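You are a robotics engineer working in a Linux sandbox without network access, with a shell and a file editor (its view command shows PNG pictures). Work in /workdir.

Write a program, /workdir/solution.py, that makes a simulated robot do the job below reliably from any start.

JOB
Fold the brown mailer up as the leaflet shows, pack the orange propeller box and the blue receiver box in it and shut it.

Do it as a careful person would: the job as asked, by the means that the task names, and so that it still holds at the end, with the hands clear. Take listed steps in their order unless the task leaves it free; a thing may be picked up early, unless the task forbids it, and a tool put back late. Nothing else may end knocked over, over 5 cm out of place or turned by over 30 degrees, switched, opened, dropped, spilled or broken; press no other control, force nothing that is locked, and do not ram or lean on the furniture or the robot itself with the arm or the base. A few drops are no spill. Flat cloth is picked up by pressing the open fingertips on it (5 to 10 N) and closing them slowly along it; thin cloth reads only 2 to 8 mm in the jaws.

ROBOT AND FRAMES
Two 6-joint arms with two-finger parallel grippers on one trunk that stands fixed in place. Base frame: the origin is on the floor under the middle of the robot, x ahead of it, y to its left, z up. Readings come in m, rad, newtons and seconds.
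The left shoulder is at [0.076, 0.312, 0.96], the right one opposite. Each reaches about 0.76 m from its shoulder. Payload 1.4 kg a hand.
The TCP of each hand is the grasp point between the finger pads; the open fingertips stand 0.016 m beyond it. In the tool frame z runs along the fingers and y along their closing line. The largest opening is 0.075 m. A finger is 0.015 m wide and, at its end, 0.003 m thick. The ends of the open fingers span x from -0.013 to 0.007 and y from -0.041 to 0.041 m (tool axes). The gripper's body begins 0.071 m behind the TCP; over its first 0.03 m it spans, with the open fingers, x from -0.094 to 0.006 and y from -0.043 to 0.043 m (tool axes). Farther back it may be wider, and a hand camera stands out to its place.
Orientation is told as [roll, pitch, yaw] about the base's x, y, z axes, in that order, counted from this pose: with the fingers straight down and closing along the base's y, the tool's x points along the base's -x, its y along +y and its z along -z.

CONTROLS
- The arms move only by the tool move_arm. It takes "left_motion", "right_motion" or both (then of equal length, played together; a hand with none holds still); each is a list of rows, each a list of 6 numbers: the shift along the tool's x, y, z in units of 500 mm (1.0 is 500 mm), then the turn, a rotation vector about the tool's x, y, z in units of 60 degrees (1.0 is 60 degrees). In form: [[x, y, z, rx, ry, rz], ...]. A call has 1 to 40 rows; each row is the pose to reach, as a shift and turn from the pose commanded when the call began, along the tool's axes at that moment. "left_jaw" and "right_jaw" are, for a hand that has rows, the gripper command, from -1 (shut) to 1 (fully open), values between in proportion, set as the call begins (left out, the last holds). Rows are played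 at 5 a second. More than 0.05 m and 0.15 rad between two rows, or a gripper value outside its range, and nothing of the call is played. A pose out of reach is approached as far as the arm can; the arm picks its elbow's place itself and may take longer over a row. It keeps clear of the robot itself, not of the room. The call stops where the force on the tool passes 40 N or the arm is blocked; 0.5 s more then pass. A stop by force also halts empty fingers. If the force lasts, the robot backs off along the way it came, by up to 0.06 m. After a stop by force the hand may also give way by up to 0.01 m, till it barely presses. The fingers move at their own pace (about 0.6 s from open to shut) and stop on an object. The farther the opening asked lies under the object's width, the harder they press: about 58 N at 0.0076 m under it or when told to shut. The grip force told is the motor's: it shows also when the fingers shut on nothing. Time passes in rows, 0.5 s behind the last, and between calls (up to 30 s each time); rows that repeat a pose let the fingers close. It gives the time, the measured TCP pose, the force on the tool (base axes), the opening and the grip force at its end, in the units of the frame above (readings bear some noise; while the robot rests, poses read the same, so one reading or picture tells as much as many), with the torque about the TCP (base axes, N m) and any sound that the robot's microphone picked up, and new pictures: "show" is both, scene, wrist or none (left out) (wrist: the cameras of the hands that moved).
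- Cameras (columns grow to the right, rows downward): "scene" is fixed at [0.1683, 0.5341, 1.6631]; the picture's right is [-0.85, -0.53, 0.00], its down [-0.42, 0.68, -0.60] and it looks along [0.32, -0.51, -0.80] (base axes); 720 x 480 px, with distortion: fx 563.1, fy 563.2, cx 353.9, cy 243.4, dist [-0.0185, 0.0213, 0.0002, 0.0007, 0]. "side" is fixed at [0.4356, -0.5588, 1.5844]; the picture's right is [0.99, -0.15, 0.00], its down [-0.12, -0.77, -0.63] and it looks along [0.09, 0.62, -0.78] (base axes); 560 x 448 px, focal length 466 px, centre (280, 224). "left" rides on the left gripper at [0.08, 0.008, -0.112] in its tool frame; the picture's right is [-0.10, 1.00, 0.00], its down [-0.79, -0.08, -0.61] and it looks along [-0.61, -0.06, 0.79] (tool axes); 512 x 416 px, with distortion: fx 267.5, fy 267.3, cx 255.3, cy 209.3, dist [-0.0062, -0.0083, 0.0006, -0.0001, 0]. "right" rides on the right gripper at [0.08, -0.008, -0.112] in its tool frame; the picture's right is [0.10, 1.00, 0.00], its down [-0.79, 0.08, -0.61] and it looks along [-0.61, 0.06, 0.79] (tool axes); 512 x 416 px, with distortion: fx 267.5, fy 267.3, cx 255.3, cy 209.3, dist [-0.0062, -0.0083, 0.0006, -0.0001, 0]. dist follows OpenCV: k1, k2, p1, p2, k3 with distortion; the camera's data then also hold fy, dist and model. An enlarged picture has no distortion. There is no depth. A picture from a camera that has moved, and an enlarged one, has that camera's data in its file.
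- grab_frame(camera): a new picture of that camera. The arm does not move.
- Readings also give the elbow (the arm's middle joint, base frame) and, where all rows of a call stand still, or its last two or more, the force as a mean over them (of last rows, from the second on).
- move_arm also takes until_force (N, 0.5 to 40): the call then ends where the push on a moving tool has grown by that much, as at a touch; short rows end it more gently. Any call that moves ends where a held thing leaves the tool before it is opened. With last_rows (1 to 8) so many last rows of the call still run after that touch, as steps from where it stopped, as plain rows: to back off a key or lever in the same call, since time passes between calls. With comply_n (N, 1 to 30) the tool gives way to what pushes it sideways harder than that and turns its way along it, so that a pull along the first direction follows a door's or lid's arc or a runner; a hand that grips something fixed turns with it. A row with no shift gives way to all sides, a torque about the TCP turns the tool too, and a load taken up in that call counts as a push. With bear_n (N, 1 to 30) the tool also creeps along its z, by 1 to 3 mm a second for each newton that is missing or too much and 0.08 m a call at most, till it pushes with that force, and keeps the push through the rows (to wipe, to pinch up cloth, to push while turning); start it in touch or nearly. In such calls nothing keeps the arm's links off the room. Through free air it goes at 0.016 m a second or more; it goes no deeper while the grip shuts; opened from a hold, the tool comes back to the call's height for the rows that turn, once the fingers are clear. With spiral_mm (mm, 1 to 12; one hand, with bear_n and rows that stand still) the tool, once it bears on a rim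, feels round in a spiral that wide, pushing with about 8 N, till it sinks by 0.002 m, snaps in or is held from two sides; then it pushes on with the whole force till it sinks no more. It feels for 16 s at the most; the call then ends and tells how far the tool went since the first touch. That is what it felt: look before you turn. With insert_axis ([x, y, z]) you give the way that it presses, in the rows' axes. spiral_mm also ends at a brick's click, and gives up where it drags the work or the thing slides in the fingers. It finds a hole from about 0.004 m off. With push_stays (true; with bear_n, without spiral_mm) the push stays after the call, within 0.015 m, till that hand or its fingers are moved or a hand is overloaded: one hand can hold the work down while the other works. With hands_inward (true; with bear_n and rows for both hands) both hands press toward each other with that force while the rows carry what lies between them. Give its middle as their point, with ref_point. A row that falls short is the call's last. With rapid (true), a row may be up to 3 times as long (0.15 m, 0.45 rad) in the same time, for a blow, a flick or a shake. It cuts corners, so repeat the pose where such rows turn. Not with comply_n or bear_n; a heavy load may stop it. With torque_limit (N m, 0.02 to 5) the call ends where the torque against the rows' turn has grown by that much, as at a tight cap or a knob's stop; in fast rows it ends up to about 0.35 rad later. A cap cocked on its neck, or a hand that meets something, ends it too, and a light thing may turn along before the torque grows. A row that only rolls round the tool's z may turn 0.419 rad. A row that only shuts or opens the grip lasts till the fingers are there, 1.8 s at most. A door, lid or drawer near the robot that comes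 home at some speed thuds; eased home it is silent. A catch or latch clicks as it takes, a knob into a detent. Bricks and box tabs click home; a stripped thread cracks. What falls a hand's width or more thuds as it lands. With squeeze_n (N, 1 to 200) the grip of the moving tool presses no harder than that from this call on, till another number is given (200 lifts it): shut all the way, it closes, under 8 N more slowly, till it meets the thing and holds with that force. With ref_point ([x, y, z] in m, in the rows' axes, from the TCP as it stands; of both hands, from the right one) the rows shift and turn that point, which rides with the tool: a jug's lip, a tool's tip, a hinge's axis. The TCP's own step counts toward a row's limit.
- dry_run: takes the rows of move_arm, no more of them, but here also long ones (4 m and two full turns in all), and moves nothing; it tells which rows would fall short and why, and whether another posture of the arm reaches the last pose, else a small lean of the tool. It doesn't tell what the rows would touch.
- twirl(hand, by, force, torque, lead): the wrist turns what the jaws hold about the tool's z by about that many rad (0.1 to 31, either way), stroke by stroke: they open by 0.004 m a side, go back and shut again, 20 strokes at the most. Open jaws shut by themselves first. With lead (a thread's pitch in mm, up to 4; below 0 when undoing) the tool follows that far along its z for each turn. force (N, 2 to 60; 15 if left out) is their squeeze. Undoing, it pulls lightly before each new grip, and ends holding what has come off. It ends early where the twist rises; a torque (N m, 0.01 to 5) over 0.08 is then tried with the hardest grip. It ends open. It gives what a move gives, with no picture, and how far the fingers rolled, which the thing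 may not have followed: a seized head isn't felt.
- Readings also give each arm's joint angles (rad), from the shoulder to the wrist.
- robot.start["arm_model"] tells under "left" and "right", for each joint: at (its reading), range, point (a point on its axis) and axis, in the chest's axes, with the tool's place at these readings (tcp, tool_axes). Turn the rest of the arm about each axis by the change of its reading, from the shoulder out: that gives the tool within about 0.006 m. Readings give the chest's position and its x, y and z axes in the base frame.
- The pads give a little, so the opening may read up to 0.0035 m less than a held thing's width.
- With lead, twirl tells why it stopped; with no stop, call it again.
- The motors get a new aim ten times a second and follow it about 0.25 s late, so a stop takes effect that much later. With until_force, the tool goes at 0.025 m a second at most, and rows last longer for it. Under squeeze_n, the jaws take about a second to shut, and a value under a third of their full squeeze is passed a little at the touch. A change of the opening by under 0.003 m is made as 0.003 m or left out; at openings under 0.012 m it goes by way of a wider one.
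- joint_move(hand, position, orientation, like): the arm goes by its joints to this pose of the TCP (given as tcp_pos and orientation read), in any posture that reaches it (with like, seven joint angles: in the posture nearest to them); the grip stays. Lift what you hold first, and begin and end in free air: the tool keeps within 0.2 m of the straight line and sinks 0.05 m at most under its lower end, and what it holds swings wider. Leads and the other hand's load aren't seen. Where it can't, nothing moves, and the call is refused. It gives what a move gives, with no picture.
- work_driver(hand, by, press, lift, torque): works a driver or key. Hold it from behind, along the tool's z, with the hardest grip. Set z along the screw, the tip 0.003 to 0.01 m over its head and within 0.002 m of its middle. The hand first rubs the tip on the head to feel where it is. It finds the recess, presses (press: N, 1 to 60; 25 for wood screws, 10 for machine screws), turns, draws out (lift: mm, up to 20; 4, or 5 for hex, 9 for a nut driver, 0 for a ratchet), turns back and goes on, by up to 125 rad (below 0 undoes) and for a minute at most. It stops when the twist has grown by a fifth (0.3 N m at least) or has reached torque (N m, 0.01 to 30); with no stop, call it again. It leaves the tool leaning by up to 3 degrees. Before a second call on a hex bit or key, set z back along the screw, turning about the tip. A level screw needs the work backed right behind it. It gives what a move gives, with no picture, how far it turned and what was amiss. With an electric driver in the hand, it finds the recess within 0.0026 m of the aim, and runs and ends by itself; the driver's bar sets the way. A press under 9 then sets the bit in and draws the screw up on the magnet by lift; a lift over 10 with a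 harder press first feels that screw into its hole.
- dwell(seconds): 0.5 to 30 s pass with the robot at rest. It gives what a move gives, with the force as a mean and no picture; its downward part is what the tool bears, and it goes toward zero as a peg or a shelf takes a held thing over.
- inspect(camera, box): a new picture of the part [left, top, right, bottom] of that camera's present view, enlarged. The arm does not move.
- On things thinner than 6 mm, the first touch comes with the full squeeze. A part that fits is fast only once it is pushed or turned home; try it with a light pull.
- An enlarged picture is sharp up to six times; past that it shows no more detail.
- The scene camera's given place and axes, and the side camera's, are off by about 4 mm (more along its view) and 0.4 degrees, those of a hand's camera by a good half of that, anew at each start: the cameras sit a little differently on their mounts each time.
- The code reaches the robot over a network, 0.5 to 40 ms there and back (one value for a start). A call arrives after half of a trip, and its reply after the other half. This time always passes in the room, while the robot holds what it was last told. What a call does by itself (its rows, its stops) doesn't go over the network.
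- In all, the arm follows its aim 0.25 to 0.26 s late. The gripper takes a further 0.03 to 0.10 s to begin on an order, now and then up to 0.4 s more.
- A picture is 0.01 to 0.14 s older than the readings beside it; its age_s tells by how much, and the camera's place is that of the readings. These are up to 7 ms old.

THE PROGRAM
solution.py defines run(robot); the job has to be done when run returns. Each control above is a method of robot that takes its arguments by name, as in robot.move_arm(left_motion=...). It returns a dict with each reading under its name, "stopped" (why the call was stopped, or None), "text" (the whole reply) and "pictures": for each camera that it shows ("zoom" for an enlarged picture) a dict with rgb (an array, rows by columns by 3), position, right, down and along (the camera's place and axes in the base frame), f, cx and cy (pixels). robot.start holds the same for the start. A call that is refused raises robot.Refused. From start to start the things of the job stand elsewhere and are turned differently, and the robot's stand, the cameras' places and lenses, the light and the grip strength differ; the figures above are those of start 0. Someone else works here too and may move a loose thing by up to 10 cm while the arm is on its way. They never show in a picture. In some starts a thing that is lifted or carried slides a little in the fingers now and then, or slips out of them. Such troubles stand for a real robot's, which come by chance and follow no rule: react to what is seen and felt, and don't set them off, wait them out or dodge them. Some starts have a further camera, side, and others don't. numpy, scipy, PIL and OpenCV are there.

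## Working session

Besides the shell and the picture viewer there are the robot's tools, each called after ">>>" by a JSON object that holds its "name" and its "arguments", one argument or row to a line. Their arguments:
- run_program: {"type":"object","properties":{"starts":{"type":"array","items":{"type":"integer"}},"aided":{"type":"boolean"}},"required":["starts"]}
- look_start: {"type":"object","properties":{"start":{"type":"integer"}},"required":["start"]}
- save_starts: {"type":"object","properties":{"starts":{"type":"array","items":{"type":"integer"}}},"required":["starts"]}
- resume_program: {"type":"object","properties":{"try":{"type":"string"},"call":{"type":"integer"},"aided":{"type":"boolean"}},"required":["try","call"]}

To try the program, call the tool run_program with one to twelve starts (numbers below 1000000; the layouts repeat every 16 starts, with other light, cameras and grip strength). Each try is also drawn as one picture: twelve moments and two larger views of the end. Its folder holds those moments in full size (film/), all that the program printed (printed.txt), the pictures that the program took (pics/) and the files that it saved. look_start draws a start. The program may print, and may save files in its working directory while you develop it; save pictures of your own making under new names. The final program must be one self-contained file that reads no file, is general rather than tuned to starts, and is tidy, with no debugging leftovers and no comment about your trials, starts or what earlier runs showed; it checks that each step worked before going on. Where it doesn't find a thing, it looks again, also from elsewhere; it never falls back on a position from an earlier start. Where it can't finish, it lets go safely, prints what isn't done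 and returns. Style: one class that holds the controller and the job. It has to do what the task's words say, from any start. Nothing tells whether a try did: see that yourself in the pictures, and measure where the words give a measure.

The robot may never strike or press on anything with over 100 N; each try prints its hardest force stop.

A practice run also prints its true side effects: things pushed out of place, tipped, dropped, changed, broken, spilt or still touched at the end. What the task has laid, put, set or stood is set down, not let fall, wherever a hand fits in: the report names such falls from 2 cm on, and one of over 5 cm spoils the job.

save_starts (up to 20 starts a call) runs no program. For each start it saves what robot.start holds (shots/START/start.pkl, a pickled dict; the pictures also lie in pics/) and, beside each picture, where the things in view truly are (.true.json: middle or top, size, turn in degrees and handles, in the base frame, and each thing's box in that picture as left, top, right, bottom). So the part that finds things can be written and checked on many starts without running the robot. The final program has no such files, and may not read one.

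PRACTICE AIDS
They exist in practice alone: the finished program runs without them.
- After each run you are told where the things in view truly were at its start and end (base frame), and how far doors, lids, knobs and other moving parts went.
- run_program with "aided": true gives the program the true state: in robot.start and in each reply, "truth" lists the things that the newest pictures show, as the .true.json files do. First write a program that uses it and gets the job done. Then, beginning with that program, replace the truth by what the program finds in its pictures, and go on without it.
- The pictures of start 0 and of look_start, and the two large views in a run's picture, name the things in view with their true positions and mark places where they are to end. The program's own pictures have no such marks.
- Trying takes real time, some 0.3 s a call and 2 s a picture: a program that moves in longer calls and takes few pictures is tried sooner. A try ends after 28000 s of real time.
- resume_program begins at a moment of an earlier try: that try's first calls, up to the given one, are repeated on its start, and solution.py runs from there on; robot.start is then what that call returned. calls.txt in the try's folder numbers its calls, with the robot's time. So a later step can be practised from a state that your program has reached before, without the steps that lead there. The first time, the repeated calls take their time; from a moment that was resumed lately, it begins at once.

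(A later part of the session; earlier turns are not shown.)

```bash
cd /workdir; cat src/f_steps.py
```

```text
    # ---------------------------------------------------------------- sliding the mailer

    def slide(self, tracks):
        """Press the shut fingertips on a thing at the first point of each hand's track and draw it along the rest."""
        poses = {}
        for hand, track in tracks.items():
            way = track[-1] - track[-2]
            lag = way / np.linalg.norm(way) * min(14, 4 + np.linalg.norm(track[-1] - track[0]) / 2)
            track = np.vstack([track, track[-1] + np.outer([0.5, 1, 1, 1], lag)]) + [0, 0, 1.5]
            choices = [[hand_pose(point, SIDE[hand] * camera, lean) for point in track]
                       for lean in (0, 8, 16, 28, 40) for camera in (120, 90, 150, 65, 180)]
            poses[hand] = max(choices, key=lambda choice: min(0.1, self.reachable(hand, choice[::3])))
        self.travel({hand: shift(z=4) @ poses[hand][0] for hand in poses}, dict.fromkeys(poses, 0))
        self.play({hand: poses[hand][:1] * 4 + poses[hand] for hand in poses}, bear_n=4)
        self.glide({hand: [shift(z=60) @ self.aim[hand]] for hand in poses})
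        for hand in poses:
            self.resync(hand)

    def places_toward(self, goal, pivot, share, count):
        """Poses of the mailer on a share of the way to the goal, turning about the pivot."""
        way = apply(goal, pivot) - apply(self.mailer, pivot)
        swing = wrap(heading(goal[:, 0]) - heading(self.mailer[:, 0]))
        return [shift(*way * min(1, 2 * k if share < 1 else k)) @ self.mailer @ shift(*pivot) @ turn('z', swing * k)
                @ inv(shift(*pivot)) for k in np.linspace(0, share, count)]

    def placed(self, goal, slack=1.0):
        off = inv(goal) @ self.mailer
        return np.hypot(*off[:2, 3]) < 15 * slack and abs(heading(off[:, 0])) < 6 * slack

    def slide_blank(self, goal):
        """Draw and turn the flat blank with both hands to a pose in which both arms can work on it."""
        rows, columns = np.nonzero(cv2.distanceTransform(np.uint8(BLANK.chart >= 0), cv2.DIST_L2, 3)[::10, ::10] > 18)
        spots = np.c_[columns * 10 - 300, rows * 10 - 300, np.full(len(rows), CARD)]

        def usable(share):
            tracks = np.stack([apply(place, spots) for place in self.places_toward(goal, [0, 48, 0], share, 26)], 1)
            return {hand: tracks[(tracks[..., 0].min(1) > max(270, self.mat[0, 0] + 5)) &
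                                 (np.hypot(tracks[..., 0] - 60, tracks[..., 1] - 300 * side).max(1) < 505)]
                    for hand, side in SIDE.items()}

        for _ in self.until(lambda: self.placed(goal), 'the blank would not slide into place', 9):
            swing = abs(wrap(heading(goal[:, 0]) - heading(self.mailer[:, 0])))
            for share in np.array([1, 0.6]) / np.ceil(swing / 60 + 0.01):
                tracks = usable(share)
                apart = tracks['left'][:, None, ::5] - tracks['right'][None, :, ::5]
                score = np.minimum(apart[..., 1].min(2), 270) - 0.05 * np.abs(apart[..., 0]).max(2)
                if score.size and score.max() > 222:
                    left, right = np.unravel_index(score.argmax(), score.shape)
                    self.slide({'left': tracks['left'][left], 'right': tracks['right'][right]})
                    self.mailer = self.places_toward(goal, [0, 48, 0], share, 2)[-1]
                    break
            else:
                way = apply(goal, [0, 48, 0]) - apply(self.mailer, [0, 48, 0])
                starts = apply(self.mailer, spots)
                starts = starts[np.minimum(starts[:, 0], starts[:, 0] + way[0]) > max(270, self.mat[0, 0] + 5)]
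                far = {hand: np.hypot(starts[:, 0] - 60, starts[:, 1] - 300 * side) for hand, side in SIDE.items()}
                hand = min(far, key=lambda hand: far[hand].min())
                start = starts[(np.maximum(far[hand], 470) + 0.1 * np.linalg.norm(starts - self.mailer[:3, 3], axis=1)).argmin()]
                self.park(OTHER[hand])
                self.slide({hand: start + np.outer(np.linspace(0, 1, 26), way)})
                self.mailer = shift(*way) @ self.mailer
            self.watch(*SIDE, stray=30)

    def park(self, *hands):
        away = {hand: self.parked(hand) for hand in hands if np.abs(self.aim[hand] - self.parked(hand)).max() > 1}
        if away:
            self.travel(away)

    # ---------------------------------------------------------------- folding

    def crease(self, panel):
        """Frame on the table under a panel's crease in the flat blank, x pointing away from the middle."""
        return self.mailer @ BLANK.creases[panel][0]

    def across(self, crease, pad, out, lean, reach):
        """A hand that closes across a crease, its camera toward the robot and its fingers swung outward by `out`. The
        point `pad` lies on the closing line at the fingertips, `reach` outward of the middle."""
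        side = -np.sign(crease[0, 1])
        middle = np.array(pad) - reach * np.array([cos(out), 0, sin(out)])
        return crease @ hand_pose(middle, 90 * side, lean, -side * out)

    def hand_at(self, panel):
        """The hand on whose side a panel lies."""
        return 'left' if self.crease(panel)[1, 0] > 0 else 'right'

    def loosen(self, panel, along, length, lean, swing):
        """Raise a flat flap a little: one fingertip bears inside the crease while the other takes the flap's edge and
        swings it up."""
        hand, crease = self.hand_at(panel), self.crease(panel)
        self.travel({hand: self.across(crease, [length + 5.5, along, 6], -0.8, lean, 37.5)}, {hand: 75})
        with suppress(InterruptedError):
            self.press(hand, 20)
            self.move(hand, jaw=0, rest=7, squeeze_n=12)
            self.press(hand, 24)
            width, depth = self.opening(hand), self.aim[hand][2, 3] + 1
            inner = (inv(crease) @ self.tip(hand))[0, 3] - width / 2
            for out in range(3, swing + 1, 3):
                if self.opening(hand) > length:
                    self.move(hand, self.across(crease, [inner, along, depth], out, lean, -width / 2), pace=6, rest=0)
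                    depth -= np.clip((27 - self.push(hand)) / 4, -1, 2)
            self.robot.dwell(seconds=4)
        self.say('loosened',hand[0],[panel],((0,0,0),200))
        self.move(hand, shift(z=2) @ self.tip(hand), jaw=75, rest=4, squeeze_n=200)
        self.rise(hand, 40, rest=0)
        self.expect(panel, 10, 6)

    def hold(self, hand, pose, force):
        """Bear on the floor with shut fingers. That may draw the mailer along, so the other hand's camera looks again."""
        self.travel({hand: shift(z=7) @ pose}, {hand: 0})
        self.press(hand, force)
        self.look(OTHER[hand])

    def ramp(self, crease, angle, radius, along, out, beyond, width, lean=12):
        """The outer finger's pad on a flap's edge that stands at an angle, the fingertip `beyond` it."""
        edge = [radius * cos(angle), along, CARD + radius * sin(angle)]
        return self.across(crease, edge, out, lean, width / 2) @ shift(z=beyond)

    def fold_front(self):
        hand = self.hand_at('front')
        self.hold(OTHER[hand], self.across(self.crease('front'), [-87, 0, CARD], 32, 12, 0), 14)
        crease = self.crease('front')

        def pose(angle, radius):
            return self.ramp(crease, angle, radius, -22, np.interp(angle, [16, 50, 140], [-24, -28, -26]),
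                             np.interp(angle, [26, 58, 90, 140], [12, 14, 11, 6]), 24)

        self.travel({hand: self.across(crease, [62, -22, 3], -24, 12, 12)}, {hand: 24})
        self.move(hand, pose(26, 50), pace=6, rest=0)
        self.move(hand, *[pose(angle, np.interp(angle, [26, 60], [50, 53])) for angle in range(30, 143, 4)], pace=8)
        self.say('front on',hand[0],['front','left front ear'],((0,0,0),200))
        self.robot.dwell(seconds=12)
        self.move(hand, *[pose(angle, 55) for angle in range(134, 65, -6)], pace=8, rest=0)
        self.rise(hand, 45)
        self.rise(OTHER[hand], 30)
        self.expect('front', 90, 35)
        for end in SIDE:
            self.expect(end + ' front ear', -24, 12)

    def fold_back(self):
        hand = self.hand_at('back')
        self.hold(OTHER[hand], self.across(self.crease('back'), [-37, 0, CARD], 31, 12, 0), 17)
        crease = self.crease('back')
        P=['back','lid','tuck']; Z=((0,60,50),200)

        def under(angle, radius):
            return self.ramp(crease, angle, radius, 0, np.interp(angle, [3, 20, 45, 70], [-24, -28, -22, -4]),
                             np.interp(angle, [3, 15, 50], [8, 12, 20]), 40)

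        def holding(angle, grip, back=0, lead=0):
            hinge = np.array([57 * cos(angle), 0, 57 * sin(angle) + CARD / 2])
            return self.across(crease, hinge + grip * np.array([sin(back), 0, cos(back)]), -back, 12, lead)

        def leading(angle):
            return holding(angle, grip - np.interp(angle, [0, 20, 80, 104], [0, -2, -1, 3]),
                           np.interp(angle, [40, 90, 112, 140], [0, 18, 18, 0]), np.interp(angle, [0, 50, 95, 112, 138], [4, 18, 18, 8, 3]))

        def wall():
            return heading(apply(inv(crease) @ self.tip(hand), [0, 0, grip])[::2])

        edge = apply(inv(BLANK.creases['back'][0]) @ panel_frames(self.fold)['tuck'], [0, 260.5, -CARD])[::2]
        first, radius = max(2.8, heading(edge)), np.hypot(*edge)
        start = shift(*crease[:3, 0] * 13) @ under(first, radius)
        self.travel({hand: start @ shift(z=-first / 2)}, {hand: 40})
        self.move(hand, start, *[under(angle, radius - np.interp(angle, [3, 10, 70], [0, 2, 4])) for angle in np.arange(first, 71, 2.5)],
                  self.across(crease, [70, 0, 96], -2, 12, 20), pace=10)
        self.move(hand, holding(0, 88), jaw=0, rest=5)
        self.press(hand, 6)
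        grip = self.tip(hand)[2, 3] - CARD / 2
        self.move(hand, *map(leading, range(0, 97, 4)), pace=6)
        self.say('96 %.0f'%wall(),hand[0],P,Z)
        angle = 96
        while wall() < 106 and angle < 124:
            angle += 6
            self.move(hand, leading(angle), pace=6)
        away = self.across(crease, [-84, 0, 80], 31, 12, 0)
        self.move(OTHER[hand], away, shift(*crease[:3, 0] * -100) @ away)
        self.move(hand, *map(leading, range(angle + 4, 155, 4)), pace=6)
        self.say('back on',hand[0],P,Z)
        self.robot.dwell(seconds=12)
        self.move(hand, *[holding(angle, grip, (148 - angle) / 3) for angle in range(144, 91, -4)], pace=6)
        self.move(hand, jaw=45, rest=3)
        self.move(hand, self.aim[hand] @ shift(z=-95))
        for panel, angle, doubt in (('back', 87, 28), ('lid', -23, 28), ('tuck', 20, 15), ('left back ear', -20, 12),
                                    ('right back ear', -20, 12), ('left wing', 0, 5), ('right wing', 0, 5)):
            self.expect(panel, angle, doubt)

    def steer(self, goal, slack=1.0):
        """Take the front wall between the fingers and draw the mailer to a pose."""
        if self.placed(goal, slack):
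            return
        for _ in self.until(lambda: self.placed(goal), 'the mailer would not turn into place', 6):
            lid = self.obstacles([])
            lid = lid[np.abs(lid[:, 2]) > 70]
            grips = [(hand, hand_pose([30 * side, -51 - 45 * cos(self.fold['front']), 34], 90 - 90 * side, lean))
                     for hand in SIDE for side in (1, -1) for lean in (0, 15, 30)]
            grips = [(hand, grip) for hand, grip in grips if self.mailer[1, 1] * SIDE[hand] < 0.5
                     and self.apart(self.balls(hand, self.mailer @ grip, 44), lid) > 15]
            if not grips:
                return
            for share in (1, 0.6, 0.3):
                places = self.places_toward(goal, [0, 0, 0], share, 25)
                slacks = [self.reachable(hand, [shift(z=z) @ place @ grip for place in places[::6] for z in (0, 60)])
                          for hand, grip in grips]
                if max(slacks) > 0.05:
                    break
            hand, grip = grips[np.argmax(slacks)]
            self.park(OTHER[hand])
            self.travel({hand: shift(z=50) @ self.mailer @ grip}, {hand: 44})
            self.move(hand, self.mailer @ grip, pace=10)
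            self.move(hand, jaw=0, rest=5)
            self.move(hand, *[shift(z=2.5) @ place @ grip for place in places], places[-1] @ grip, pace=8, rest=2)
            self.move(hand, jaw=30, rest=4)
            self.rise(hand, 60)
            self.mailer = places[-1]
            self.watch(*SIDE, stray=14)

    def beside(self, hand, point, lean, out, reach=0.0):
        """A hand at its own end of the mailer, closing along X, with the camera toward the robot and the wrist tilted
        outward. The point's X counts outward; it lies on the closing line, `reach` inward of the fingertips' middle."""
        x, y, z = point
        side = SIDE[hand]
        return self.at([-side * (x + reach * cos(out)), y, z - reach * sin(out)], -90, lean, side * out)

    def hold_floor(self, hand, y=0):
        if self.tip(hand)[2, 3] > 15:
            self.stand_by(OTHER[hand], out=110)
            self.hold(hand, self.beside(hand, [14, y, CARD], 24, 22), 22)

    def fold_ear(self, hand, wall, last):
        """Sweep an ear inward with the shut fingertips, low down so that its wall hardly gives."""
        ear = f'{hand} {wall} ear'

        def pose(angle, behind=6):
            frame = panel_frames({**self.fold, ear: angle, wall: min(87, self.fold[wall]) - np.interp(angle, [90, 150], [0, 6])})[ear]
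            x, y, z = apply(frame, [-SIDE[hand] * 119, 66 if wall == 'back' else -66, -behind])
            return self.beside(hand, [abs(x), y, z], np.interp(angle, [0, 70], [14, 31 if wall == 'back' else 23]), 47)

        first = self.fold[ear] - 3
        start = pose(first, 20)
        self.travel({hand: start @ shift(z=-40)}, {hand: 0})
        self.move(hand, start, *map(pose, np.linspace(first, last, 18)), pace=8, rest=2)
        self.robot.dwell(seconds=6)
        self.move(hand, *map(pose, np.linspace(last, 60, 10)), pose(60) @ shift(z=-50), pace=10)
        self.say('ear off','',[wall,ear],((-SIDE[hand]*80,0,30),110))
        self.expect(ear, 86, 35)
        self.expect(wall, self.fold[wall] - 5, 8)

    def raise_side(self, hand):
        """Scoop the side flap up, then pinch it and break its upper crease, so that this crease leads in the roll."""
        crease = self.crease(hand + ' outer')

        def under(angle, radius, beyond):
            return self.ramp(crease, angle, radius, 0, np.interp(angle, [5, 40, 70], [-30, -34, -30]), beyond, 36, 20)

        def pinch(outer, slope, reach=0):
            top = [57 * cos(outer), -8 * crease[0, 1], CARD / 2 + 57 * sin(outer)]
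            return self.across(crease, top, slope - 90, 20, reach) @ shift(z=3)

        P=[hand+' '+n for n in ('outer','top','inner','front ear','back ear')]+['front','back']; Z=((-SIDE[hand]*110,0,50),130)
        self.travel({hand: self.across(crease, [123, 0, 3], -30, 20, 18)}, {hand: 36})
        self.move(hand, under(10, 116, 15), pace=5, rest=0)
        self.move(hand, *[under(angle, 116, 15) for angle in range(15, 71, 5)], pinch(62, 62, 16), pace=8)
        self.move(hand, pinch(62, 62), jaw=0, pace=4, rest=4, squeeze_n=20)
        self.move(hand, *[pinch(angle, angle) for angle in range(70, 95, 8)], pace=7, rest=4)
        self.say('up',hand[0],P,Z)
        self.move(hand, *[pinch(94 - 62 * k, 94 + 10 * k) for k in np.linspace(0, 1, 9)], pace=7, rest=2)
        self.say('bent',hand[0],P[:3],Z)
        self.move(hand, pinch(42, 86), jaw=40, pace=10, squeeze_n=200)
        self.move(hand, self.aim[hand] @ shift(z=-80))
        self.say('raised',hand[0],P,Z)
        for panel, angle in (('outer', 36), ('top', 37), ('inner', 10)):
            self.expect(f'{hand} {panel}', angle, 14)

    def square_wall(self, hand, wall):
        """Take an ear between the fingers and draw its wall upright."""
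        ear, sign = f'{hand} {wall} ear', 1 if wall == 'back' else -1

        def pose(angle):
            frame = panel_frames({**self.fold, wall: angle, ear: 88})[ear]
            x, y, z = apply(frame, [-SIDE[hand] * 113, sign * 78, 0])
            return self.beside(hand, [abs(x), y, z], 21 + sign * (angle - 80) / 2, 0)

        first = self.fold[wall]
        self.travel({hand: pose(first) @ shift(z=-45)}, {hand: 34})
        self.move(hand, pose(first), pace=10)
        self.move(hand, jaw=0, rest=5, squeeze_n=8)
        self.move(hand, *[shift(*self.mailer[:3, 1] * -sign * k * 9) @ pose(first + k * (94 - first)) for k in np.linspace(0, 1, 5)], pace=4, rest=3)
        P=[hand+' '+n for n in ('front ear','back ear')]+['front','back']
        self.move(hand, self.tip(hand), jaw=30, rest=3, squeeze_n=200)
        self.move(hand, self.aim[hand] @ shift(z=-45))
        self.say('levelled','',P,((-SIDE[hand]*80,0,50),110))
        self.expect(wall, 88, 8)

    def roll_side(self, hand):
        """Push the side flap up and over the ears with one finger, close the other on it, and draw its tab down."""
        def on_inner(outer, rolled, radius, out, width, behind=2.0):
            slope, top = outer + rolled, outer + min(90, 0.8 * rolled)
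            x = 86 + 57 * cos(outer) + 4.7 * cos(top) + radius * cos(slope) + behind * sin(slope)
            z = CARD / 2 + 57 * sin(outer) + 4.7 * sin(top) + radius * sin(slope) - behind * cos(slope)
            return self.beside(hand, [x, 0, z], 21, out, width / 2)

        P=[hand+' '+n for n in ('outer','top','inner','front ear','back ear')]+['front','back']; Z=((-SIDE[hand]*80,0,50),110)
        outer, rolled = self.fold[hand + ' outer'], self.fold[hand + ' top'] + self.fold[hand + ' inner']
        start = on_inner(outer, rolled, 38, 30, 60, 24)
        self.travel({hand: start @ shift(z=-30)}, {hand: 60})
        self.move(hand, start, on_inner(outer + 10, rolled + 3, 38, 30, 60, 8), on_inner(72, rolled + 5, 37, 28, 60, 4),
                  on_inner(86, max(50, rolled + 10), 36, 26, 60), on_inner(92, max(65, rolled + 15), 35, 24, 60),
                  on_inner(92, 80, 34, 22, 60), pace=7)
        for rolled, out, width in ((84, 21, 45), (104, 17, 41), (122, 13, 35), (138, 9, 28), (152, 5, 20)):
            self.move(hand, on_inner(91, rolled, 33, out, width), jaw=width, pace=6, rest=0)
        self.move(hand, self.beside(hand, [79, 0, 13], 21, 0), pace=6, rest=0)
        self.move(hand, self.beside(hand, [83, 0, 17], 21, 0), jaw=0, rest=6, squeeze_n=40)
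        self.say('shut',hand[0],P,Z)
        clicks, height = self.clicks, self.tip(hand)[2, 3]
        self.move(hand, jaw=0, rest=2, squeeze_n=14)
        for sink in (7, 11, 15, 18):
            if self.clicks == clicks:
                self.move(hand, self.beside(hand, [83, 0, height - sink], 21, 0), pace=3)
                self.say('z%d'%sink,hand[0],P[:3],Z)
        self.move(hand, shift(z=2) @ self.tip(hand), jaw=30, rest=3, squeeze_n=200)
        self.rise(hand, 70)
        self.say('off',hand[0],P,Z)
        for panel, sprung in (('outer', 51), ('top', 55), ('inner', 55)):
            self.expect(f'{hand} {panel}', 90, 4 if self.clicks > clicks else 16, sprung)
```

```bash
cd /workdir; cat src/g_pack.py src/y_job.py src/z_run.py; cat dev.py mk.py lg.sh
```

```text
    # ---------------------------------------------------------------- the two boxes

    def choose_carry(self, name, goals, cameras, leans):
        """The hand, its grip in the box's frame, and the box's poses at both ends, for the easiest carry to one of the goals."""
        obstacles, choices = self.obstacles([]), []
        for hand in SIDE:
            for camera in cameras:
                for rank, lean in enumerate(leans):
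                    grip = hand_pose([0, 0, 4], camera, lean)
                    for start in (self.box[name], self.box[name] @ turn('z', 180)):
                        for goal in goals:
                            slack = self.reachable(hand, [start @ grip, shift(z=45) @ start @ grip, goal @ grip, shift(z=70) @ goal @ grip])
                            if slack > 0.03 and self.gap(hand, shift(z=25) @ start @ grip, 75, obstacles) > -5:
                                choices.append((min(slack, 0.15) - 0.02 * rank + 1e-4 * SIDE[hand] * start[1, 3], hand, grip, start, goal))
        return max(choices, key=lambda choice: choice[0])[1:] if choices else None

    def carry(self, name, hand, grip, start, goal):
        """Pick a box up and set it down at the goal, or back where it was if it does not go down there. Tells whether it
        has arrived."""
        def held():
            return abs(self.opening(hand) - width + 1) < 4

        width, arrived = abs(grip[:2, 1]) @ BOXES[name][:2], False
        stops = [shift(z=24) @ start, shift(z=24) @ goal]
        if np.hypot(*(inv(self.mailer) @ goal)[:2, 3]) < 50:
            side = np.sign((inv(self.mailer) @ start)[0, 3])
            stops[1:] = [shift(*self.mailer[:3, 0] * side * away + [0, 0, height]) @ goal
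                         for away, height in ((175, 24), (155, 72), (0, 72))]
        way = [stops[0] @ grip, *self.swing(hand, *[stop @ grip for stop in stops])]
        self.travel({hand: shift(z=32) @ start @ grip}, {hand: 75})
        self.move(hand, start @ grip, pace=10, rest=2)
        self.move(hand, jaw=0, rest=6, squeeze_n=30)
        self.say('gripped '+name,hand[0],(),(apply(inv(self.mailer),start[:3,3]),130))
        if held():
            with suppress(InterruptedError):
                self.move(hand, *way, pace=25, rest=3)
                self.say('over '+name,hand[0],(),((0,0,50),130))
                if held():
                    self.move(hand, shift(z=-1) @ goal @ grip, pace=8, rest=2)
                    arrived = self.tip(hand)[2, 3] < 30
            self.say('down '+name,hand[0],(),((0,0,50),130))
            if held() and not arrived:
                nearest = cdist([self.tip(hand)[:3, 3]], [pose[:3, 3] for pose in way]).argmin()
                self.move(hand, *way[nearest::-1], start @ grip, pace=15, rest=2)
        self.move(hand, shift(z=1) @ self.tip(hand), jaw=min(75, max(width, self.opening(hand)) + 8), rest=3, squeeze_n=200)
        self.rise(hand, 80 - self.aim[hand][2, 3])
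        return arrived

    def push_back(self, hand):
        """Push the orange box against the back wall to make room in front of it."""
        def pose(y, z):
            return shift(*apply(self.mailer, [0, y, z]) - self.aim[hand][:3, 3]) @ self.aim[hand]

        self.move(hand, pose(-22, 60), jaw=0)
        self.move(hand, pose(-22, 8), pose(11, 8), pace=7, rest=2)
        self.say('pushed',hand[0],(),((0,0,50),130))
        self.move(hand, pose(-3, 10), pose(-3, 80))

    def fetch(self, name, goals, cameras, leans):
        """Bring a box to one of the goals. Returns the hand that carried it, or None if the box was only drawn nearer or
        was not where it had been."""
        choice = self.choose_carry(name, goals, cameras, leans)
        if not choice:
            top = self.box[name][:3, 3] + [0, 0, BOXES[name][2]]
            hand = 'left' if top[1] > self.mailer[1, 3] else 'right'
            self.park(OTHER[hand])
            self.slide({hand: np.linspace(top, [np.clip(top[0], 380, 500), self.bench[1, 3] + 270 * SIDE[hand], top[2]], 26)})
            return None
        hand, grip, start, goal = choice
        self.park(OTHER[hand])
        self.travel({hand: start @ grip @ shift(15, 0, -80)}, {hand: 75})
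        if not self.find_box(name, [self.see(hand)]):
            return None
        off = inv(start) @ self.box[name]
        swing = wrap(heading(off[:, 0]), 180)
        if np.hypot(*off[:2, 3]) > 20 or abs(swing) > 12:
            return None
        return hand if self.carry(name, hand, grip, start @ shift(*off[:2, 3]) @ turn('z', swing), goal) else None

    # ---------------------------------------------------------------- the job

    @staticmethod
    def until(done, trouble, tries=3):
        """Count the tries of a step until its check holds."""
        for attempt in range(tries):
            if done():
                return
            yield attempt
        if not done():
            raise RuntimeError(trouble)

    def prepare(self):
        """Calibrate, and choose the blank's places: crosswise for front and back wall, then with the lid to the far side."""
        for _ in range(3):
            self.find_blank()
            if self.calibrate():
                break
        else:
            raise RuntimeError('the cameras and the arms do not agree')
        middle = np.clip(self.mat[:, 1].mean(), -90, 55)
        lid_side = np.sign(middle + 15 * self.mailer[0, 0])
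        place = shift(np.clip(self.mat[0, 0] + 130, 350, 415), lid_side * max(lid_side * middle - 76, -38))
        self.crosswise = place @ turn('z', 90 - 90 * lid_side)
        self.bench = shift(max(405, self.mat[0, 0] + 55), middle) @ turn('z', -90)
        self.shutting = shift(400, np.clip(middle, -75, -30)) @ turn('z', -93)

    def clear_way(self):
        """Move the boxes aside where they lie within the flat blank's reach."""
        def out_of_the_way(name):
            self.locate(name)
            return cdist(apply(self.box[name], BOX_SHEETS[name].points[BOX_SHEETS[name].rows[0]]), card).min() > 24

        places = [*self.places_toward(self.crosswise, [0, 48, 0], 0.999, 12), self.bench]
        card = np.vstack([apply(place, points) for place in places for points in (BLANK.points, [[0, 290, 0]])])
        self.locate('blue')
        for name, other in zip(BOXES, reversed(BOXES)):
            for _ in self.until(lambda: out_of_the_way(name), f'the {name} box is in the way', 5):
                y = self.bench[1, 3] + 292 * np.sign(self.box[name][1, 3] - self.bench[1, 3])
                spots = [shift(np.clip(self.mat[0, 0] + x, 370, 540), y) for x in (90, 170, 250, 330)]
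                spot = max(spots, key=lambda spot: min(125, np.linalg.norm(spot - self.box[other])))
                self.fetch(name, [spot], (0, 90) if name == 'blue' else (0,), (15, 5, 28, 38))
        self.watch(*SIDE)

    def lift_edge(self, panel, attempt=0):
        """Loosen a flap until a fingertip can get behind its edge; with each attempt that takes more."""
        hand = self.hand_at(panel)
        along, length, lean, swing, out = {'front': (-25, 57.2, 15, 24, 90), 'tuck': (0, 52.8, 15, 24, 190)}.get(
            panel, (15 * SIDE[hand], 56.1, 20, 30, 130))
        for _ in range(4):
            if self.outline()[list(FLAT).index(panel)][:, 2].max() > 7 + 4 * attempt:
                return
            self.loosen(panel, along, length, lean, swing)
            self.watch(hand, out=out)

    def raise_front(self):
        for attempt in self.until(lambda: self.fold['front'] > 70, 'the front wall is not up', 4):
            if not attempt or not self.placed(self.crosswise, 2.5):
                self.slide_blank(self.crosswise)
            self.lift_edge('front', attempt)
            self.fold_front()
            self.watch(*SIDE)

    def raise_back(self):
        for attempt in self.until(lambda: self.fold['back'] > 68, 'the back wall is not up', 4):
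            self.steer(self.crosswise, 2)
            self.watch(self.hand_at('back'), out=190)
            self.lift_edge('tuck', attempt)
            self.fold_back()
            self.watch(*SIDE, out=100, height=50)

    def fold_ears(self):
        self.steer(self.bench)
        for hand in SIDE:
            self.lift_edge(hand + ' inner')
        for hand in SIDE:
            for wall in ('back', 'front'):
                for _ in self.until(lambda: self.fold[f'{hand} {wall} ear'] > 72, f'the {hand} {wall} ear is not in'):
                    self.hold_floor(OTHER[hand], -20)
                    self.fold_ear(hand, wall, 146)
                    self.watch(hand)

    def raise_sides(self):
        self.steer(self.bench, 3)
        for hand in ('right', 'left'):
            for attempt in self.until(lambda: self.fold[hand + ' top'] > 22 < self.fold[hand + ' outer'], f'the {hand} side wall is not up'):
                self.hold_floor(OTHER[hand])
                self.lift_edge(hand + ' inner', attempt)
                self.raise_side(hand)
                self.watch(hand, out=100)

    def roll_sides(self):
        self.steer(self.bench, 3.5)
        for hand in SIDE:
            for _ in self.until(lambda: self.fold[hand + ' top'] + self.fold[hand + ' inner'] > 165, f'the {hand} wall is not locked', 4):
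                self.hold_floor(OTHER[hand])
                for wall in ('front', 'back'):
                    if self.fold[wall] < 83:
                        self.square_wall(hand, wall)
                        self.watch(hand, out=100)
                self.roll_side(hand)
                self.watch(hand, out=100)
        for panel in set(self.doubt) - {'lid', 'tuck', 'left wing', 'right wing'}:
            self.fold[panel] = self.otherwise[panel] = 90.0
            del self.doubt[panel]

    def packed(self, name):
        """Whether a camera sees a good part of the box's top within the mailer's walls."""
        views = self.paint(self.watch(*SIDE), name)
        inside = apply(self.mailer, np.mgrid[-78:79:2, -48:49:2, 18:19].reshape(3, -1).T)
        self.note('packed', name, [4 * np.sum(sample(view.colour * view.free, project(view, inside)) > 0.5) / BOXES[name][:2].prod() for view in views])
        return max(4 * np.sum(sample(view.colour * view.free, project(view, inside)) > 0.5) for view in views) > 0.25 * BOXES[name][:2].prod()

    def pack(self):
        for name, y, cameras, leans in (('orange', 9, (0, 180), (15, 5, 28, 36)), ('blue', -15, (-90,), (21, 15, 26))):
            for _ in self.until(lambda: self.packed(name), f'the {name} box is not packed', 6):
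                self.steer(self.bench, 3)
                self.locate(name)
                hand = self.fetch(name, [self.mailer @ shift(0, y, CARD)], cameras, leans)
                if hand and name == 'orange':
                    self.push_back(hand)

    def fold_wings(self):
        for hand in ('right', 'left'):
            for _ in self.until(lambda: self.fold[hand + ' wing'] > 80, f'the {hand} wing is not in'):
                self.steer(self.shutting, 1 if hand == 'right' else 2.5)
                self.stand_by(hand, out=90, height=60)
                self.hold_lid(OTHER[hand])
                self.fold_wing(hand, 149)
                self.free_lid(OTHER[hand])
                self.watch(*SIDE, out=90, height=60)

    def fold_tuck(self):
        for _ in self.until(lambda: self.fold['tuck'] > 48, 'the tuck flap is not folded'):
            self.steer(self.shutting, 2.5)
            self.stand_by('left', out=90, height=60)
            self.hold_lid('right')
            self.bend_tuck('right')
            self.free_lid('right')
            self.watch(*SIDE, out=90, height=60)

    def shut(self):
        for _ in self.until(lambda: self.fold['lid'] > 84, 'the lid is not shut', 1):
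            self.steer(self.shutting, 2)
            self.stand_by('left', out=130, height=60)
            self.wedge_tuck('right')
            self.shut_lid('right')
            self.watch(*SIDE)

    def recover(self):
        """Let go and find the mailer anew, whatever has become of it."""
        self.let_go()
        self.doubt = {panel: 20.0 for panel in list(FLAT)[1:] if self.fold[panel] != 90}
        for _ in self.vantages():
            with suppress(InterruptedError):
                self.look(*SIDE, stray=20)
                return self.watch(*SIDE, out=120, height=50)
        raise RuntimeError('the mailer is not to be seen')

    def work_through(self, stage):
        for attempt in range(4):
            try:
                if attempt:
                    self.recover()
                return stage()
            except InterruptedError as cause:
                self.note('interrupted', cause)
                trouble = cause
        raise RuntimeError(trouble)

    def run(self):
        stages = {self.prepare: 'finding the mailer', self.clear_way: 'making room', self.raise_front: 'the front wall',
                  self.raise_back: 'the back wall', self.fold_ears: 'the ears', self.raise_sides: 'the outer side walls',
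                  self.roll_sides: 'the inner side walls', self.pack: 'packing', self.fold_wings: 'the wings',
                  self.fold_tuck: 'the tuck flap', self.shut: 'shutting the lid'}
        try:
            for stage in list(stages):
                self.work_through(stage)
                del stages[stage]
        except (RuntimeError, self.robot.Refused) as trouble:
            print(f'Stopped, as {trouble}. Not done: {", ".join(stages.values())}.')
            with suppress(InterruptedError, self.robot.Refused):
                self.let_go()
        with suppress(InterruptedError, self.robot.Refused):
            self.park(*SIDE)


def run(robot):
    MailerJob(robot).run()
# ---- development harness
import pickle, base64, zlib, time
from scipy.spatial import cKDTree
np.set_printoptions(precision=1,suppress=True,linewidth=200)
class Proxy:
    def __init__(s,r,n=0): s.dry=0; s._r=r; s.n=n; s.start=r.start; s.Refused=r.Refused; s.truth={}; s.note(r.start)
    def note(s,o):
        for t in o.get('truth',[]) if isinstance(o,dict) else []: s.truth[t['name']]=t
    def __getattr__(s,k):
        f=getattr(s._r,k)
        def g(**kw):
            if k=='move_arm' and getattr(s,'dry',0):
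                t=s._r.dry_run(**{a:b for a,b in kw.items() if a.endswith('motion')})['text']; s.n+=1
                if 'short' in t and 'no row' not in t.lower(): print('DRY',s.n,'gap',round(s.dry),t[:150])
            s.n+=1; o=f(**kw); s.note(o)
            if k in('inspect','grab_frame'): s.pic=o['pictures']['zoom' if k=='inspect' else kw['camera']]
            if k=='move_arm':
                if o['stopped']: print('STOP',s.n,o['stopped'][:150])
                elif not o['text'].startswith('time_s'): print('NOTE',s.n,o['text'].split('time_s')[0][:250])
                for w in ('click','thud','crack','sound'):
                    if w in o['text']: i=o['text'].find(w); print('SOUND',s.n,o['text'][max(0,i-30):i+50].replace('\n',' ')); break
            return o
        return g
def _i(v): return ','.join(str(round(float(x))) for x in v)
def tname(n):
    return 'brown mailer '+{'front':'front wall','back':'back wall','tuck':'tuck flap'}.get(n,n).replace('outer','outer wall').replace('inner','inner wall').replace(' top',' wall top').replace('wing','lid wing')
def _box(lo,hi,st):
    g=[np.linspace(a,b,max(2,int(np.ceil((b-a)/st))+1)) for a,b in zip(lo,hi)]
    P=np.stack(np.meshgrid(*g,indexing='ij'),-1).reshape(-1,3); return P[((P==lo)|(P==hi)).any(1)]
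def _cyl(a,b,r,st):
    a,b=np.array(a,float),np.array(b,float); d=b-a; L=np.linalg.norm(d); d/=L
    u=np.cross(d,[.3,.5,.81]); u/=np.linalg.norm(u); v=np.cross(d,u); t=np.linspace(0,2*np.pi,int(2*np.pi*r/st)+1)[:-1]
    ring=np.outer(np.cos(t),u)+np.outer(np.sin(t),v)
    return np.vstack([a+d*s+ring*r for s in np.linspace(0,L,int(L/st)+2)]+[a+ring[::2]*r/2,b+ring[::2]*r/2,[a,b]])
def _fing():
    P=[]
    for d in np.r_[0,3,7,np.arange(12,85,6)]:
        x0=np.interp(d,[0,16,40,58,68,72,90],[-8,-20,-40,-60,-90,-95,-95]); x1=np.interp(d,[0,30],[4.5,6]); t=np.interp(d,[0,30,75,90],[3,9.5,25,25])
        for x in np.linspace(x0,x1,int((x1-x0)/7)+2):
            tt=3+(t-3)*np.clip((x-x0)/(-20-x0+1e-9),.45,1) if x<-20 else t
            P+=[(x,0,-d),(x,tt,-d)]+([(x,tt/2,-d)] if tt>10 and x in(x0,x1) else [])
    return np.array(P)
_F=_fing()
_B={sg:np.vstack([_box([-94,-43,-101],[6,43,-87],10),_cyl([-48,0,-101],[-48,0,-206],30,11),_box([-104,-15,-128],[-80,15,-91],10),_box([-15,-6+8*sg,-135],[66,6+8*sg,-123],12),_box([66,-13+8*sg,-146],[97,13+8*sg,-115],10)]) for sg in(1,-1)}
def cloud(j,h,T,w,arm=True):
    P=apply(T,np.vstack([_F+[0,w/2,0],(_F+[0,w/2,0])*[1,-1,1],_B[SIDE[h]]]))
    if not arm: return P
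    S,E,G,W,_=j.links(h,j.solve(h,T)[0]); y=S[:3,1]; A=lambda F,*p:apply(F,p)
    return np.vstack([P,_cyl(A(G,25,0,-74),A(G,90,0,-74),33,14),_cyl(A(G,35,0,-44),G[:3,3],30,16),_cyl(G[:3,3]-y*42,G[:3,3]+y*42,36,16),_cyl(G[:3,3],A(E,-60,0,0),36,20),_cyl(E[:3,3]-y*50,E[:3,3]+y*50,50,22)])
PANELS={n:(a,b,c,np.c_[o,np.zeros(len(o))]) for n,(a,b,c,o) in mailer_panels().items()}
def pframes(ang):
    T={}
    for n,(par,c,a,_) in PANELS.items():
        H=turn('z',a)@shift(c); T[n]=shift(z=.75) if par is None else T[par]@H@turn('y',-ang.get(n,0))@inv(H)
    return T
def polydist(P,poly):
    a=poly[:,:2]; b=np.roll(a,-1,0); d=b-a; v=P[:,None,:2]-a
    t=np.clip((v*d).sum(-1)/(d*d).sum(-1),0,1); e=np.linalg.norm(v-t[...,None]*d,axis=-1).min(1)
    cr=((a[:,1]>P[:,None,1])!=(b[:,1]>P[:,None,1]))&(v[...,0]<v[...,1]*d[:,0]/(d[:,1]+1e-12))
    return np.hypot(np.where(cr.sum(1)%2,0,e),P[:,2])
def shelfgap(P):
    e=np.stack([P[:,0]-172,P[:,2]-155],1); return (np.linalg.norm(np.maximum(e,0),axis=1)+np.minimum(e.max(1),0)).min()
def cardgap(j,P,ang,lim=12):
    T=pframes(ang); g={n:polydist(apply(inv(j.mailer@T[n]),P),PANELS[n][3]).min() for n in PANELS}
    return {n:round(float(v)) for n,v in g.items() if v<lim}
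class Dev(MailerJob):
    AIDED=True; CHECK=True
    def play(s,paths,jaws=None,**o):
        if s.CHECK:
            n=max(map(len,paths.values())); w={h:(jaws or {}).get(h,s.opening(h)) for h in SIDE}; lo=dict(gap=999,shelf=999,slack=9)
            for i in sorted({*range(0,n,3),n-1}):
                T={h:paths[h][min(i,len(paths[h])-1)] if h in paths else s.aim[h] for h in SIDE}
                P={h:cloud(s,h,T[h],w[h]) for h in SIDE}
                lo['gap']=min(lo['gap'],cKDTree(P['left']).query(P['right'][::2],distance_upper_bound=60)[0].min())
                for h in paths: lo['shelf']=min(lo['shelf'],shelfgap(P[h])); lo['slack']=min(lo['slack'],s.joints_for(h,T[h])[1])
            s.robot.dry=lo['gap']<45 and lo['gap']
            if lo['gap']<12 or lo['shelf']<3 or lo['slack']<.02: print('WARN',s.robot.n+1,list(paths),{k:round(float(v),2) for k,v in lo.items()})
        r=MailerJob.play(s,paths,jaws,**o)
        for h in paths:
            e=s.tip(h)[:3,3]-s.aim[h][:3,3]
            if np.linalg.norm(e)>20 and len(paths[h])>1 and paths[h][-1] is paths[h][-2]: print('FAR',s.robot.n,h,e,np.round(s.reply[h+'_force']))
        return r
    def usecal(s,st):
        for h in SIDE:
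            c=CAL[st,h]; tool=shift(z=-16)@twist(np.r_[np.array(c['tp'])*1000,c['tr']])@shift(z=16)
            s.error[h]=np.r_[c['off'],c['sag'],untwist(tool),np.array(c['bp'])*1000,c['br']]; s.aim[h]=s.true_pose(h,s.command[h])
    def zoom(s,p=(0,0,30),half=150,cam=None):
        cam=cam or getattr(s,'CAM','scene'); pics=s.__dict__.setdefault('_pics',{})
        if cam not in pics: pics[cam]={k:v for k,v in s.robot.grab_frame(camera=cam)['pictures'][cam].items() if k!='rgb'}
        c=pics[cam]; d=(apply(s.mailer,p)+[0,0,740])/1000-c['position']; z=d@c['along']; u,v=c['f']*(d@c['right'])/z+c['cx'],c['f']*(d@c['down'])/z+c['cy']; r=c['f']*half/1000/z
        W,H=(720,480) if cam=='scene' else (560,448)
        return s.robot.inspect(camera=cam,box=[int(max(0,u-r)),int(max(0,v-r)),int(min(W,u+r)),int(min(H,v+r))])
    def true_state(s):
        t=s.robot.truth; m=t['brown mailer']
        return shift(m['centre'][0]*1000,m['centre'][1]*1000)@turn('z',m['yaw']),{n:t[tname(n)]['now'] if tname(n) in t else 0. for n in PANELS}
    def true_boxes(s):
        for n,k in (('orange','orange propeller box'),('blue','blue receiver box')):
            t=s.robot.truth[k]; s.box[n]=shift(t['centre'][0]*1000,t['centre'][1]*1000,t['foot_top_z'][0]*1000-740)@turn('z',t['yaw'])
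    def boxes(s):
        s.true_boxes(); M=s.true_state()[0]
        print({n:((inv(M)@b)[:3,3].round().tolist(),round(heading((inv(M)@b)[:,0]))) for n,b in s.box.items()})
    def cheat(s,*a,**k):
        s.zoom(*a,**k); s.mailer,s.fold=s.true_state()
    def say(s,tag,hands='',parts=(),pic=None):
        if not getattr(s,'VERB',0): return
        if pic is not None: s.zoom(*pic)
        out=[s.robot.n,tag]
        for h in SIDE:
            if h[0] in hands:
                p=s.local_tip(h)[:3,3]; out+=[h[0],_i(p),'e',_i(p-(inv(s.mailer)@s.aim[h])[:3,3]),'F',_i(s.mailer[:3,:3].T@s.reply[h+'_force']),'w',round(s.opening(h))]
        if parts and 'brown mailer' in s.robot.truth:
            M,f=s.true_state(); D=inv(s.mailer)@M; out+=['|',_i([f[n] for n in parts]),'|',_i([*D[:2,3],heading(D[:,0]),s.robot.truth['brown mailer']['tilt']])]
        for n,k in (('orange','orange propeller box'),('blue','blue receiver box')):
            if str(tag).endswith(n) and k in s.robot.truth: t=s.robot.truth[k]; out+=['box',_i(apply(inv(s.tip('left' if hands=='l' else 'right')),np.array(t['centre'])*1000-[0,0,740])),'tilt',t.get('tilt')]
        print(*out)
    def check(s,name):
        d={k:v for k,v in s.__dict__.items() if k not in('robot','reply','start','fixed')}; d['_fixed']={c:_strip(v) for c,v in s.fixed.items()}; d['_shape']={c:v.free.shape for c,v in s.fixed.items()}; d['_n']=s.robot.n; d['_reply']={k:v for k,v in s.reply.items() if k not in('pictures','truth','text')}; d['_truth']=s.robot.truth
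        pickle.dump(d,open(f'ck_{name}.pkl','wb')); print('CK',name,s.robot.n,'t',s.reply['time_s'])
def begin(robot,cls=None):
    if not CK: return (cls or Dev)(Proxy(robot))
    j=object.__new__(cls or Dev); j.robot=Proxy(robot); j.reply=robot.dwell(seconds=.5); restore(j,pickle.loads(zlib.decompress(base64.b64decode(CK[min(CK,key=lambda t:abs(t+.6-j.reply['time_s']))])))); j.robot.n+=1; return j
def restore(j,d):
    j.robot.n=d.pop('_n'); j.robot.truth=d.pop('_truth'); j.fixed=d.pop('_fixed'); last=d.pop('_reply')
    if 'left_tcp_pos' not in j.reply: j.reply=last
    for c,sh in d.pop('_shape').items(): j.fixed[c].light=j.fixed[c].free=np.ones(sh,np.float32)
    j.__dict__.update(d)
def _strip(v): return SimpleNamespace(**{k:x for k,x in v.__dict__.items() if k in('camera','given','pose','focal','centre','call','pic')})
def _see(s,*a):
    v=MailerJob.see(s,*a); v.call=s.robot.n; p=s.robot.pic; v.pic={**p,'rgb':cv2.imencode('.jpg',p['rgb'],[cv2.IMWRITE_JPEG_QUALITY,94,cv2.IMWRITE_JPEG_SAMPLING_FACTOR,cv2.IMWRITE_JPEG_SAMPLING_FACTOR_444])[1]}; return v
def _note(s,kind,*a):
    t=s.robot.truth
    if kind=='box':
        name,score,found=a; k={'orange':'orange propeller box','blue':'blue receiver box'}[name]; o=[]
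        if k in t: o=[s.box[name][:2,3]-np.array(t[k]['centre'][:2])*1000,round(wrap(heading(s.box[name][:,0])-t[k]['yaw'],180))]
        print(s.robot.n,'box',name,'%.2f %.2f'%(score,found),*o)
    if kind=='interrupted': print(s.robot.n,'INTERRUPTED',a[0],[f'{f.name}:{f.lineno}' for f in traceback.extract_tb(a[0].__traceback__)][1:6])
    if kind=='packed': print(s.robot.n,'packed',a[0],_i(np.array(a[1])*100))
    if kind=='sight': s.__dict__.setdefault('_q',[]).append(f'{a[0].camera[:2]}{a[1]*100:.0f}')
    if kind=='cal':
        print('sights',len(s._q),'worst',sorted(s._q,key=lambda q:q[2:])[:3]); s._q=[]
        pickle.dump(dict(sights=[(_strip(v),p,w) for v,p,w in a[0]],apexes=a[1],mailer=s.mailer,mat=s.mat,seat=s.seat,skew=s.skew,truth=t),open('cal_%d.pkl'%s.robot.n,'wb'))
    if kind=='look':
        views,stray,fit=a; found,pose,fold=fit.found,fit.pose,fit.fold; o=[]
        d={k:v for k,v in s.__dict__.items() if k not in('robot','fixed')}; d['reply']={k:v for k,v in s.reply.items() if k not in('pictures','truth','text')}
        pickle.dump(dict(state=d,views=[_strip(v) for v in views],stray=stray,truth=t),open('look_%d.pkl'%s.robot.n,'wb'))
        if 'brown mailer' in t:
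            M,f=s.true_state(); D=inv(M)@pose; e={n:round(fold[n]-f[n]) for n in f if abs(fold[n]-f[n])>(8 if 'ear' in n else 5)}
            o=[D[:2,3],round(heading(D[:,0])),e or '']
        if not getattr(s,'QUIET',0) or found<.4 or stray==45 or o and (o[2] or np.abs(o[0]-s.__dict__.setdefault('_off',o[0])).max()>3): print(s.robot.n,'look',''.join(v.camera[1] for v in views),'%.2f'%found,*o)
Dev.see=_see; Dev.note=_note
STAGES=['prepare','clear_way','raise_front','raise_back','fold_ears','raise_sides','roll_sides','pack','fold_wings','fold_tuck','shut']
import builtins,traceback
def print(*a,**k):
    if __name__=='__main__': return builtins.print(*a,**k)
    with open('log.txt','a') as f: builtins.print(*a,file=f)
def stages(j,first=0,last=11):
    s=None
    try:
        for s in STAGES[first:last]:
            j.work_through(getattr(j,s)); j.check(s)
        if last==11: j.park(*SIDE)
        builtins.print('OK')
    except RuntimeError as e: print('UNFINISHED',e); builtins.print('UNFINISHED',s,e)
    except Exception: print(traceback.format_exc()); builtins.print('CRASH',s,traceback.format_exc()[-300:])
    print({n.replace('left ','L').replace('right ','R'):round(v) for n,v in j.true_state()[1].items() if abs(v)>2})
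import sys,glob,base64,zlib,pickle,os,re
a=sys.argv[1:]
s=''.join(open(f).read() for f in sorted(glob.glob('src/*.py')) if a and not f.endswith('z_run.py') or not a)
if a:
    ck={}
    for run,name in zip(a[1::2],a[2::2]):
        for d in sorted(glob.glob(f'runs/{run}*')):
            if os.path.exists(f'{d}/ck_{name}.pkl'):
                b=open(f'{d}/ck_{name}.pkl','rb').read(); o=pickle.loads(b)
                t=[float(l.split()[1]) for l in open(f'{d}/calls.txt') if l.split()[0]==str(o['_n'])]
                ck[t[0] if t else o['_reply']['time_s']]=base64.b64encode(zlib.compress(b)).decode(); print('try',os.path.basename(d),'call',o['_n'],t)
    s+='\n'+f'CK={ck!r}\n'+open('dev.py').read()+open(a[0]).read()
else:
    s=re.sub(r'(?m)^ *(self\.say\(|self\.note\(|P=\[).*\n','',s)
open('solution.py','w').write(s); compile(s,'s','exec')
# lg.sh run_startN [from-ck] [to-ck]
for d in /workdir/runs/$1*; do echo "== $(basename $d)"; if [ -n "$2" ] && grep -q "CK $2" $d/log.txt; then sed -n "/CK $2/,/CK ${3:-zzz}/p" $d/log.txt; else sed -n "1,/CK ${3:-zzz}/p" $d/log.txt; fi | sed "s/left /L/g; s/right /R/g; s/'//g" | cut -c1-150; done
```

```bash
cd /workdir; ls runs | tail -12; cat runs/082_start4/log.txt; cat sh.py pics.py; ls runs/082_start4/pics | tail -30
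```

```text
075_start3
075_start4
076_start1
076_start2
076_start3
076_start4
077_start4
078_start4
079_start4
080_start4
081_start4
082_start4
663 88 r 1,15,157 e 1,-1,2 F 0,-1,2 w 60 | 14,86 | 5,2,0,0
665 bow r 0,21,136 e 0,-4,4 F 0,-3,1 w 60 | 15,92 | 4,3,0,0
668 look eci 0.51 [-4.8 -2.8] 0 
front [  0.8 240.2  -3.9] 14.978941313079103 92.94767239921215
offset [ 2.7 -0.6 -1.9]
670 k 0.25 r 1,20,134 e 0,-5,2 F -1,2,1 w 55 | 15,97 | 5,3,0,0
672 k 0.50 r 1,21,136 e 0,-5,4 F 1,-3,1 w 49 | 13,99 | 5,3,0,0
674 k 0.75 r 1,23,135 e 0,-4,3 F 1,-6,1 w 41 | 13,108 | 4,2,0,0
676 k 1.00 r 0,25,133 e 0,-5,3 F -1,2,2 w 36 | 12,121 | 4,-3,0,0
679 look eci 0.49 [-4.2 -2. ] 0 
12.122445378910196 120.36540654776654
rear -35.093639788232935
681 20 r 0,20,131 e -1,-5,3 F 0,2,2 w 36 | 19,120 | 4,2,0,0
683 32 r 1,5,121 e 0,-6,2 F 0,1,2 w 36 | 31,121 | 4,3,0,0
685 44 r 1,-4,110 e 0,-4,0 F -1,0,1 w 36 | 43,115 | 4,10,2,0
687 56 r 0,-12,97 e -1,-2,0 F 1,0,1 w 36 | 54,114 | 4,13,2,0
689 62 r 1,-14,92 e 0,-1,1 F -1,-1,1 w 36 | 59,113 | 3,13,2,0
691 68 r 1,-16,85 e 0,0,1 F 0,0,1 w 36 | 64,113 | 3,15,2,0
693 71 r 0,-21,73 e 0,5,4 F 0,1,1 w 42 | 73,102 | 3,16,2,0
695 76 r 0,-29,72 e 0,5,4 F 0,-1,2 w 52 | 77,100 | 3,16,2,0
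697 83 r -2,-34,70 e -2,6,5 F 1,-2,2 w 60 | 82,97 | 3,16,2,0
699 90 r -3,-31,69 e -3,10,10 F 6,-3,13 w 60 | 87,92 | 3,16,2,0
700 pressed r -3,-31,69 e -3,10,10 F 6,-3,13 w 60 | 87,92 | 3,16,2,0
703 off r 1,-42,108 e 1,-1,-1 F 0,-1,-1 w 60 | 83,95 | 3,14,2,0
708 look eici 0.45 [-4.3 -1.7] 0 
UNFINISHED the lid is not shut
{'front': 90, 'back': 89, 'lid': 83, 'tuck': 95, 'Lfront ear': 89, 'Lback ear': 89, 'Louter': 90, 'Ltop': 90, 'Linner': 89, 'Lwing': 89, 'Rfront ear': 89, 'Rback ear': 89, 'Router': 90, 'Rtop': 89, 'Rinner': 90, 'Rwing': 89}
import sys
from util import *
d=sorted(glob.glob('runs/*'))[-1] if sys.argv[1]=='-' else glob.glob(f'runs/{sys.argv[1]}*')[0]
fs=sorted(glob.glob(d+'/pics/*'+(sys.argv[5] if len(sys.argv)>5 else '')+'*.png')); sel=[fs[i] for i in eval(sys.argv[2])] if sys.argv[2][0]=='[' else eval('fs['+sys.argv[2]+']'); print([os.path.basename(f) for f in sel])
px=int(sys.argv[4]) if len(sys.argv)>4 else 400
ims=[Image.open(f).convert('RGB') for f in sel]; ims=[np.array(i.resize((px,int(px*i.height/i.width)),Image.LANCZOS)) for i in ims]
sheet(ims,int(sys.argv[3]),'v/a.png')
import sys
from util import *
d=glob.glob(f'runs/{sys.argv[1]}*')[0]
sel=[glob.glob(f'{d}/pics/{int(n):03d}_*.png')[0] for n in sys.argv[4:]]
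px=int(sys.argv[3])
ims=[Image.open(f).convert('RGB') for f in sel]; ims=[np.array(i.resize((px,int(px*i.height/i.width)),Image.LANCZOS)) for i in ims]
sheet(ims,int(sys.argv[2]),'v/a.png')
738_zoom.json
738_zoom.png
740_zoom.json
740_zoom.png
742_zoom.json
742_zoom.png
744_zoom.json
744_zoom.png
746_zoom.json
746_zoom.png
748_zoom.json
748_zoom.png
750_zoom.json
750_zoom.png
752_zoom.json
752_zoom.png
754_zoom.json
754_zoom.png
755_zoom.json
755_zoom.png
758_zoom.json
758_zoom.png
760_left.json
760_left.png
761_right.json
761_right.png
762_zoom.json
762_zoom.png
763_zoom.json
763_zoom.png
```

```bash
cd /workdir; python pics.py 082_start4 4 380 728 734 738 742 746 752 754 758 2>&1 | tail -1; ls runs/082_start4/pics/*.png | xargs -n1 basename | tr '\n' ' '
```

```text
IndexError: list index out of range
713_zoom.png 718_zoom.png 720_zoom.png 721_left.png 722_zoom.png 723_zoom.png 725_zoom.png 727_zoom.png 729_zoom.png 731_zoom.png 732_left.png 733_zoom.png 734_zoom.png 736_zoom.png 738_zoom.png 740_zoom.png 742_zoom.png 744_zoom.png 746_zoom.png 748_zoom.png 750_zoom.png 752_zoom.png 754_zoom.png 755_zoom.png 758_zoom.png 760_left.png 761_right.png 762_zoom.png 763_zoom.png 
```

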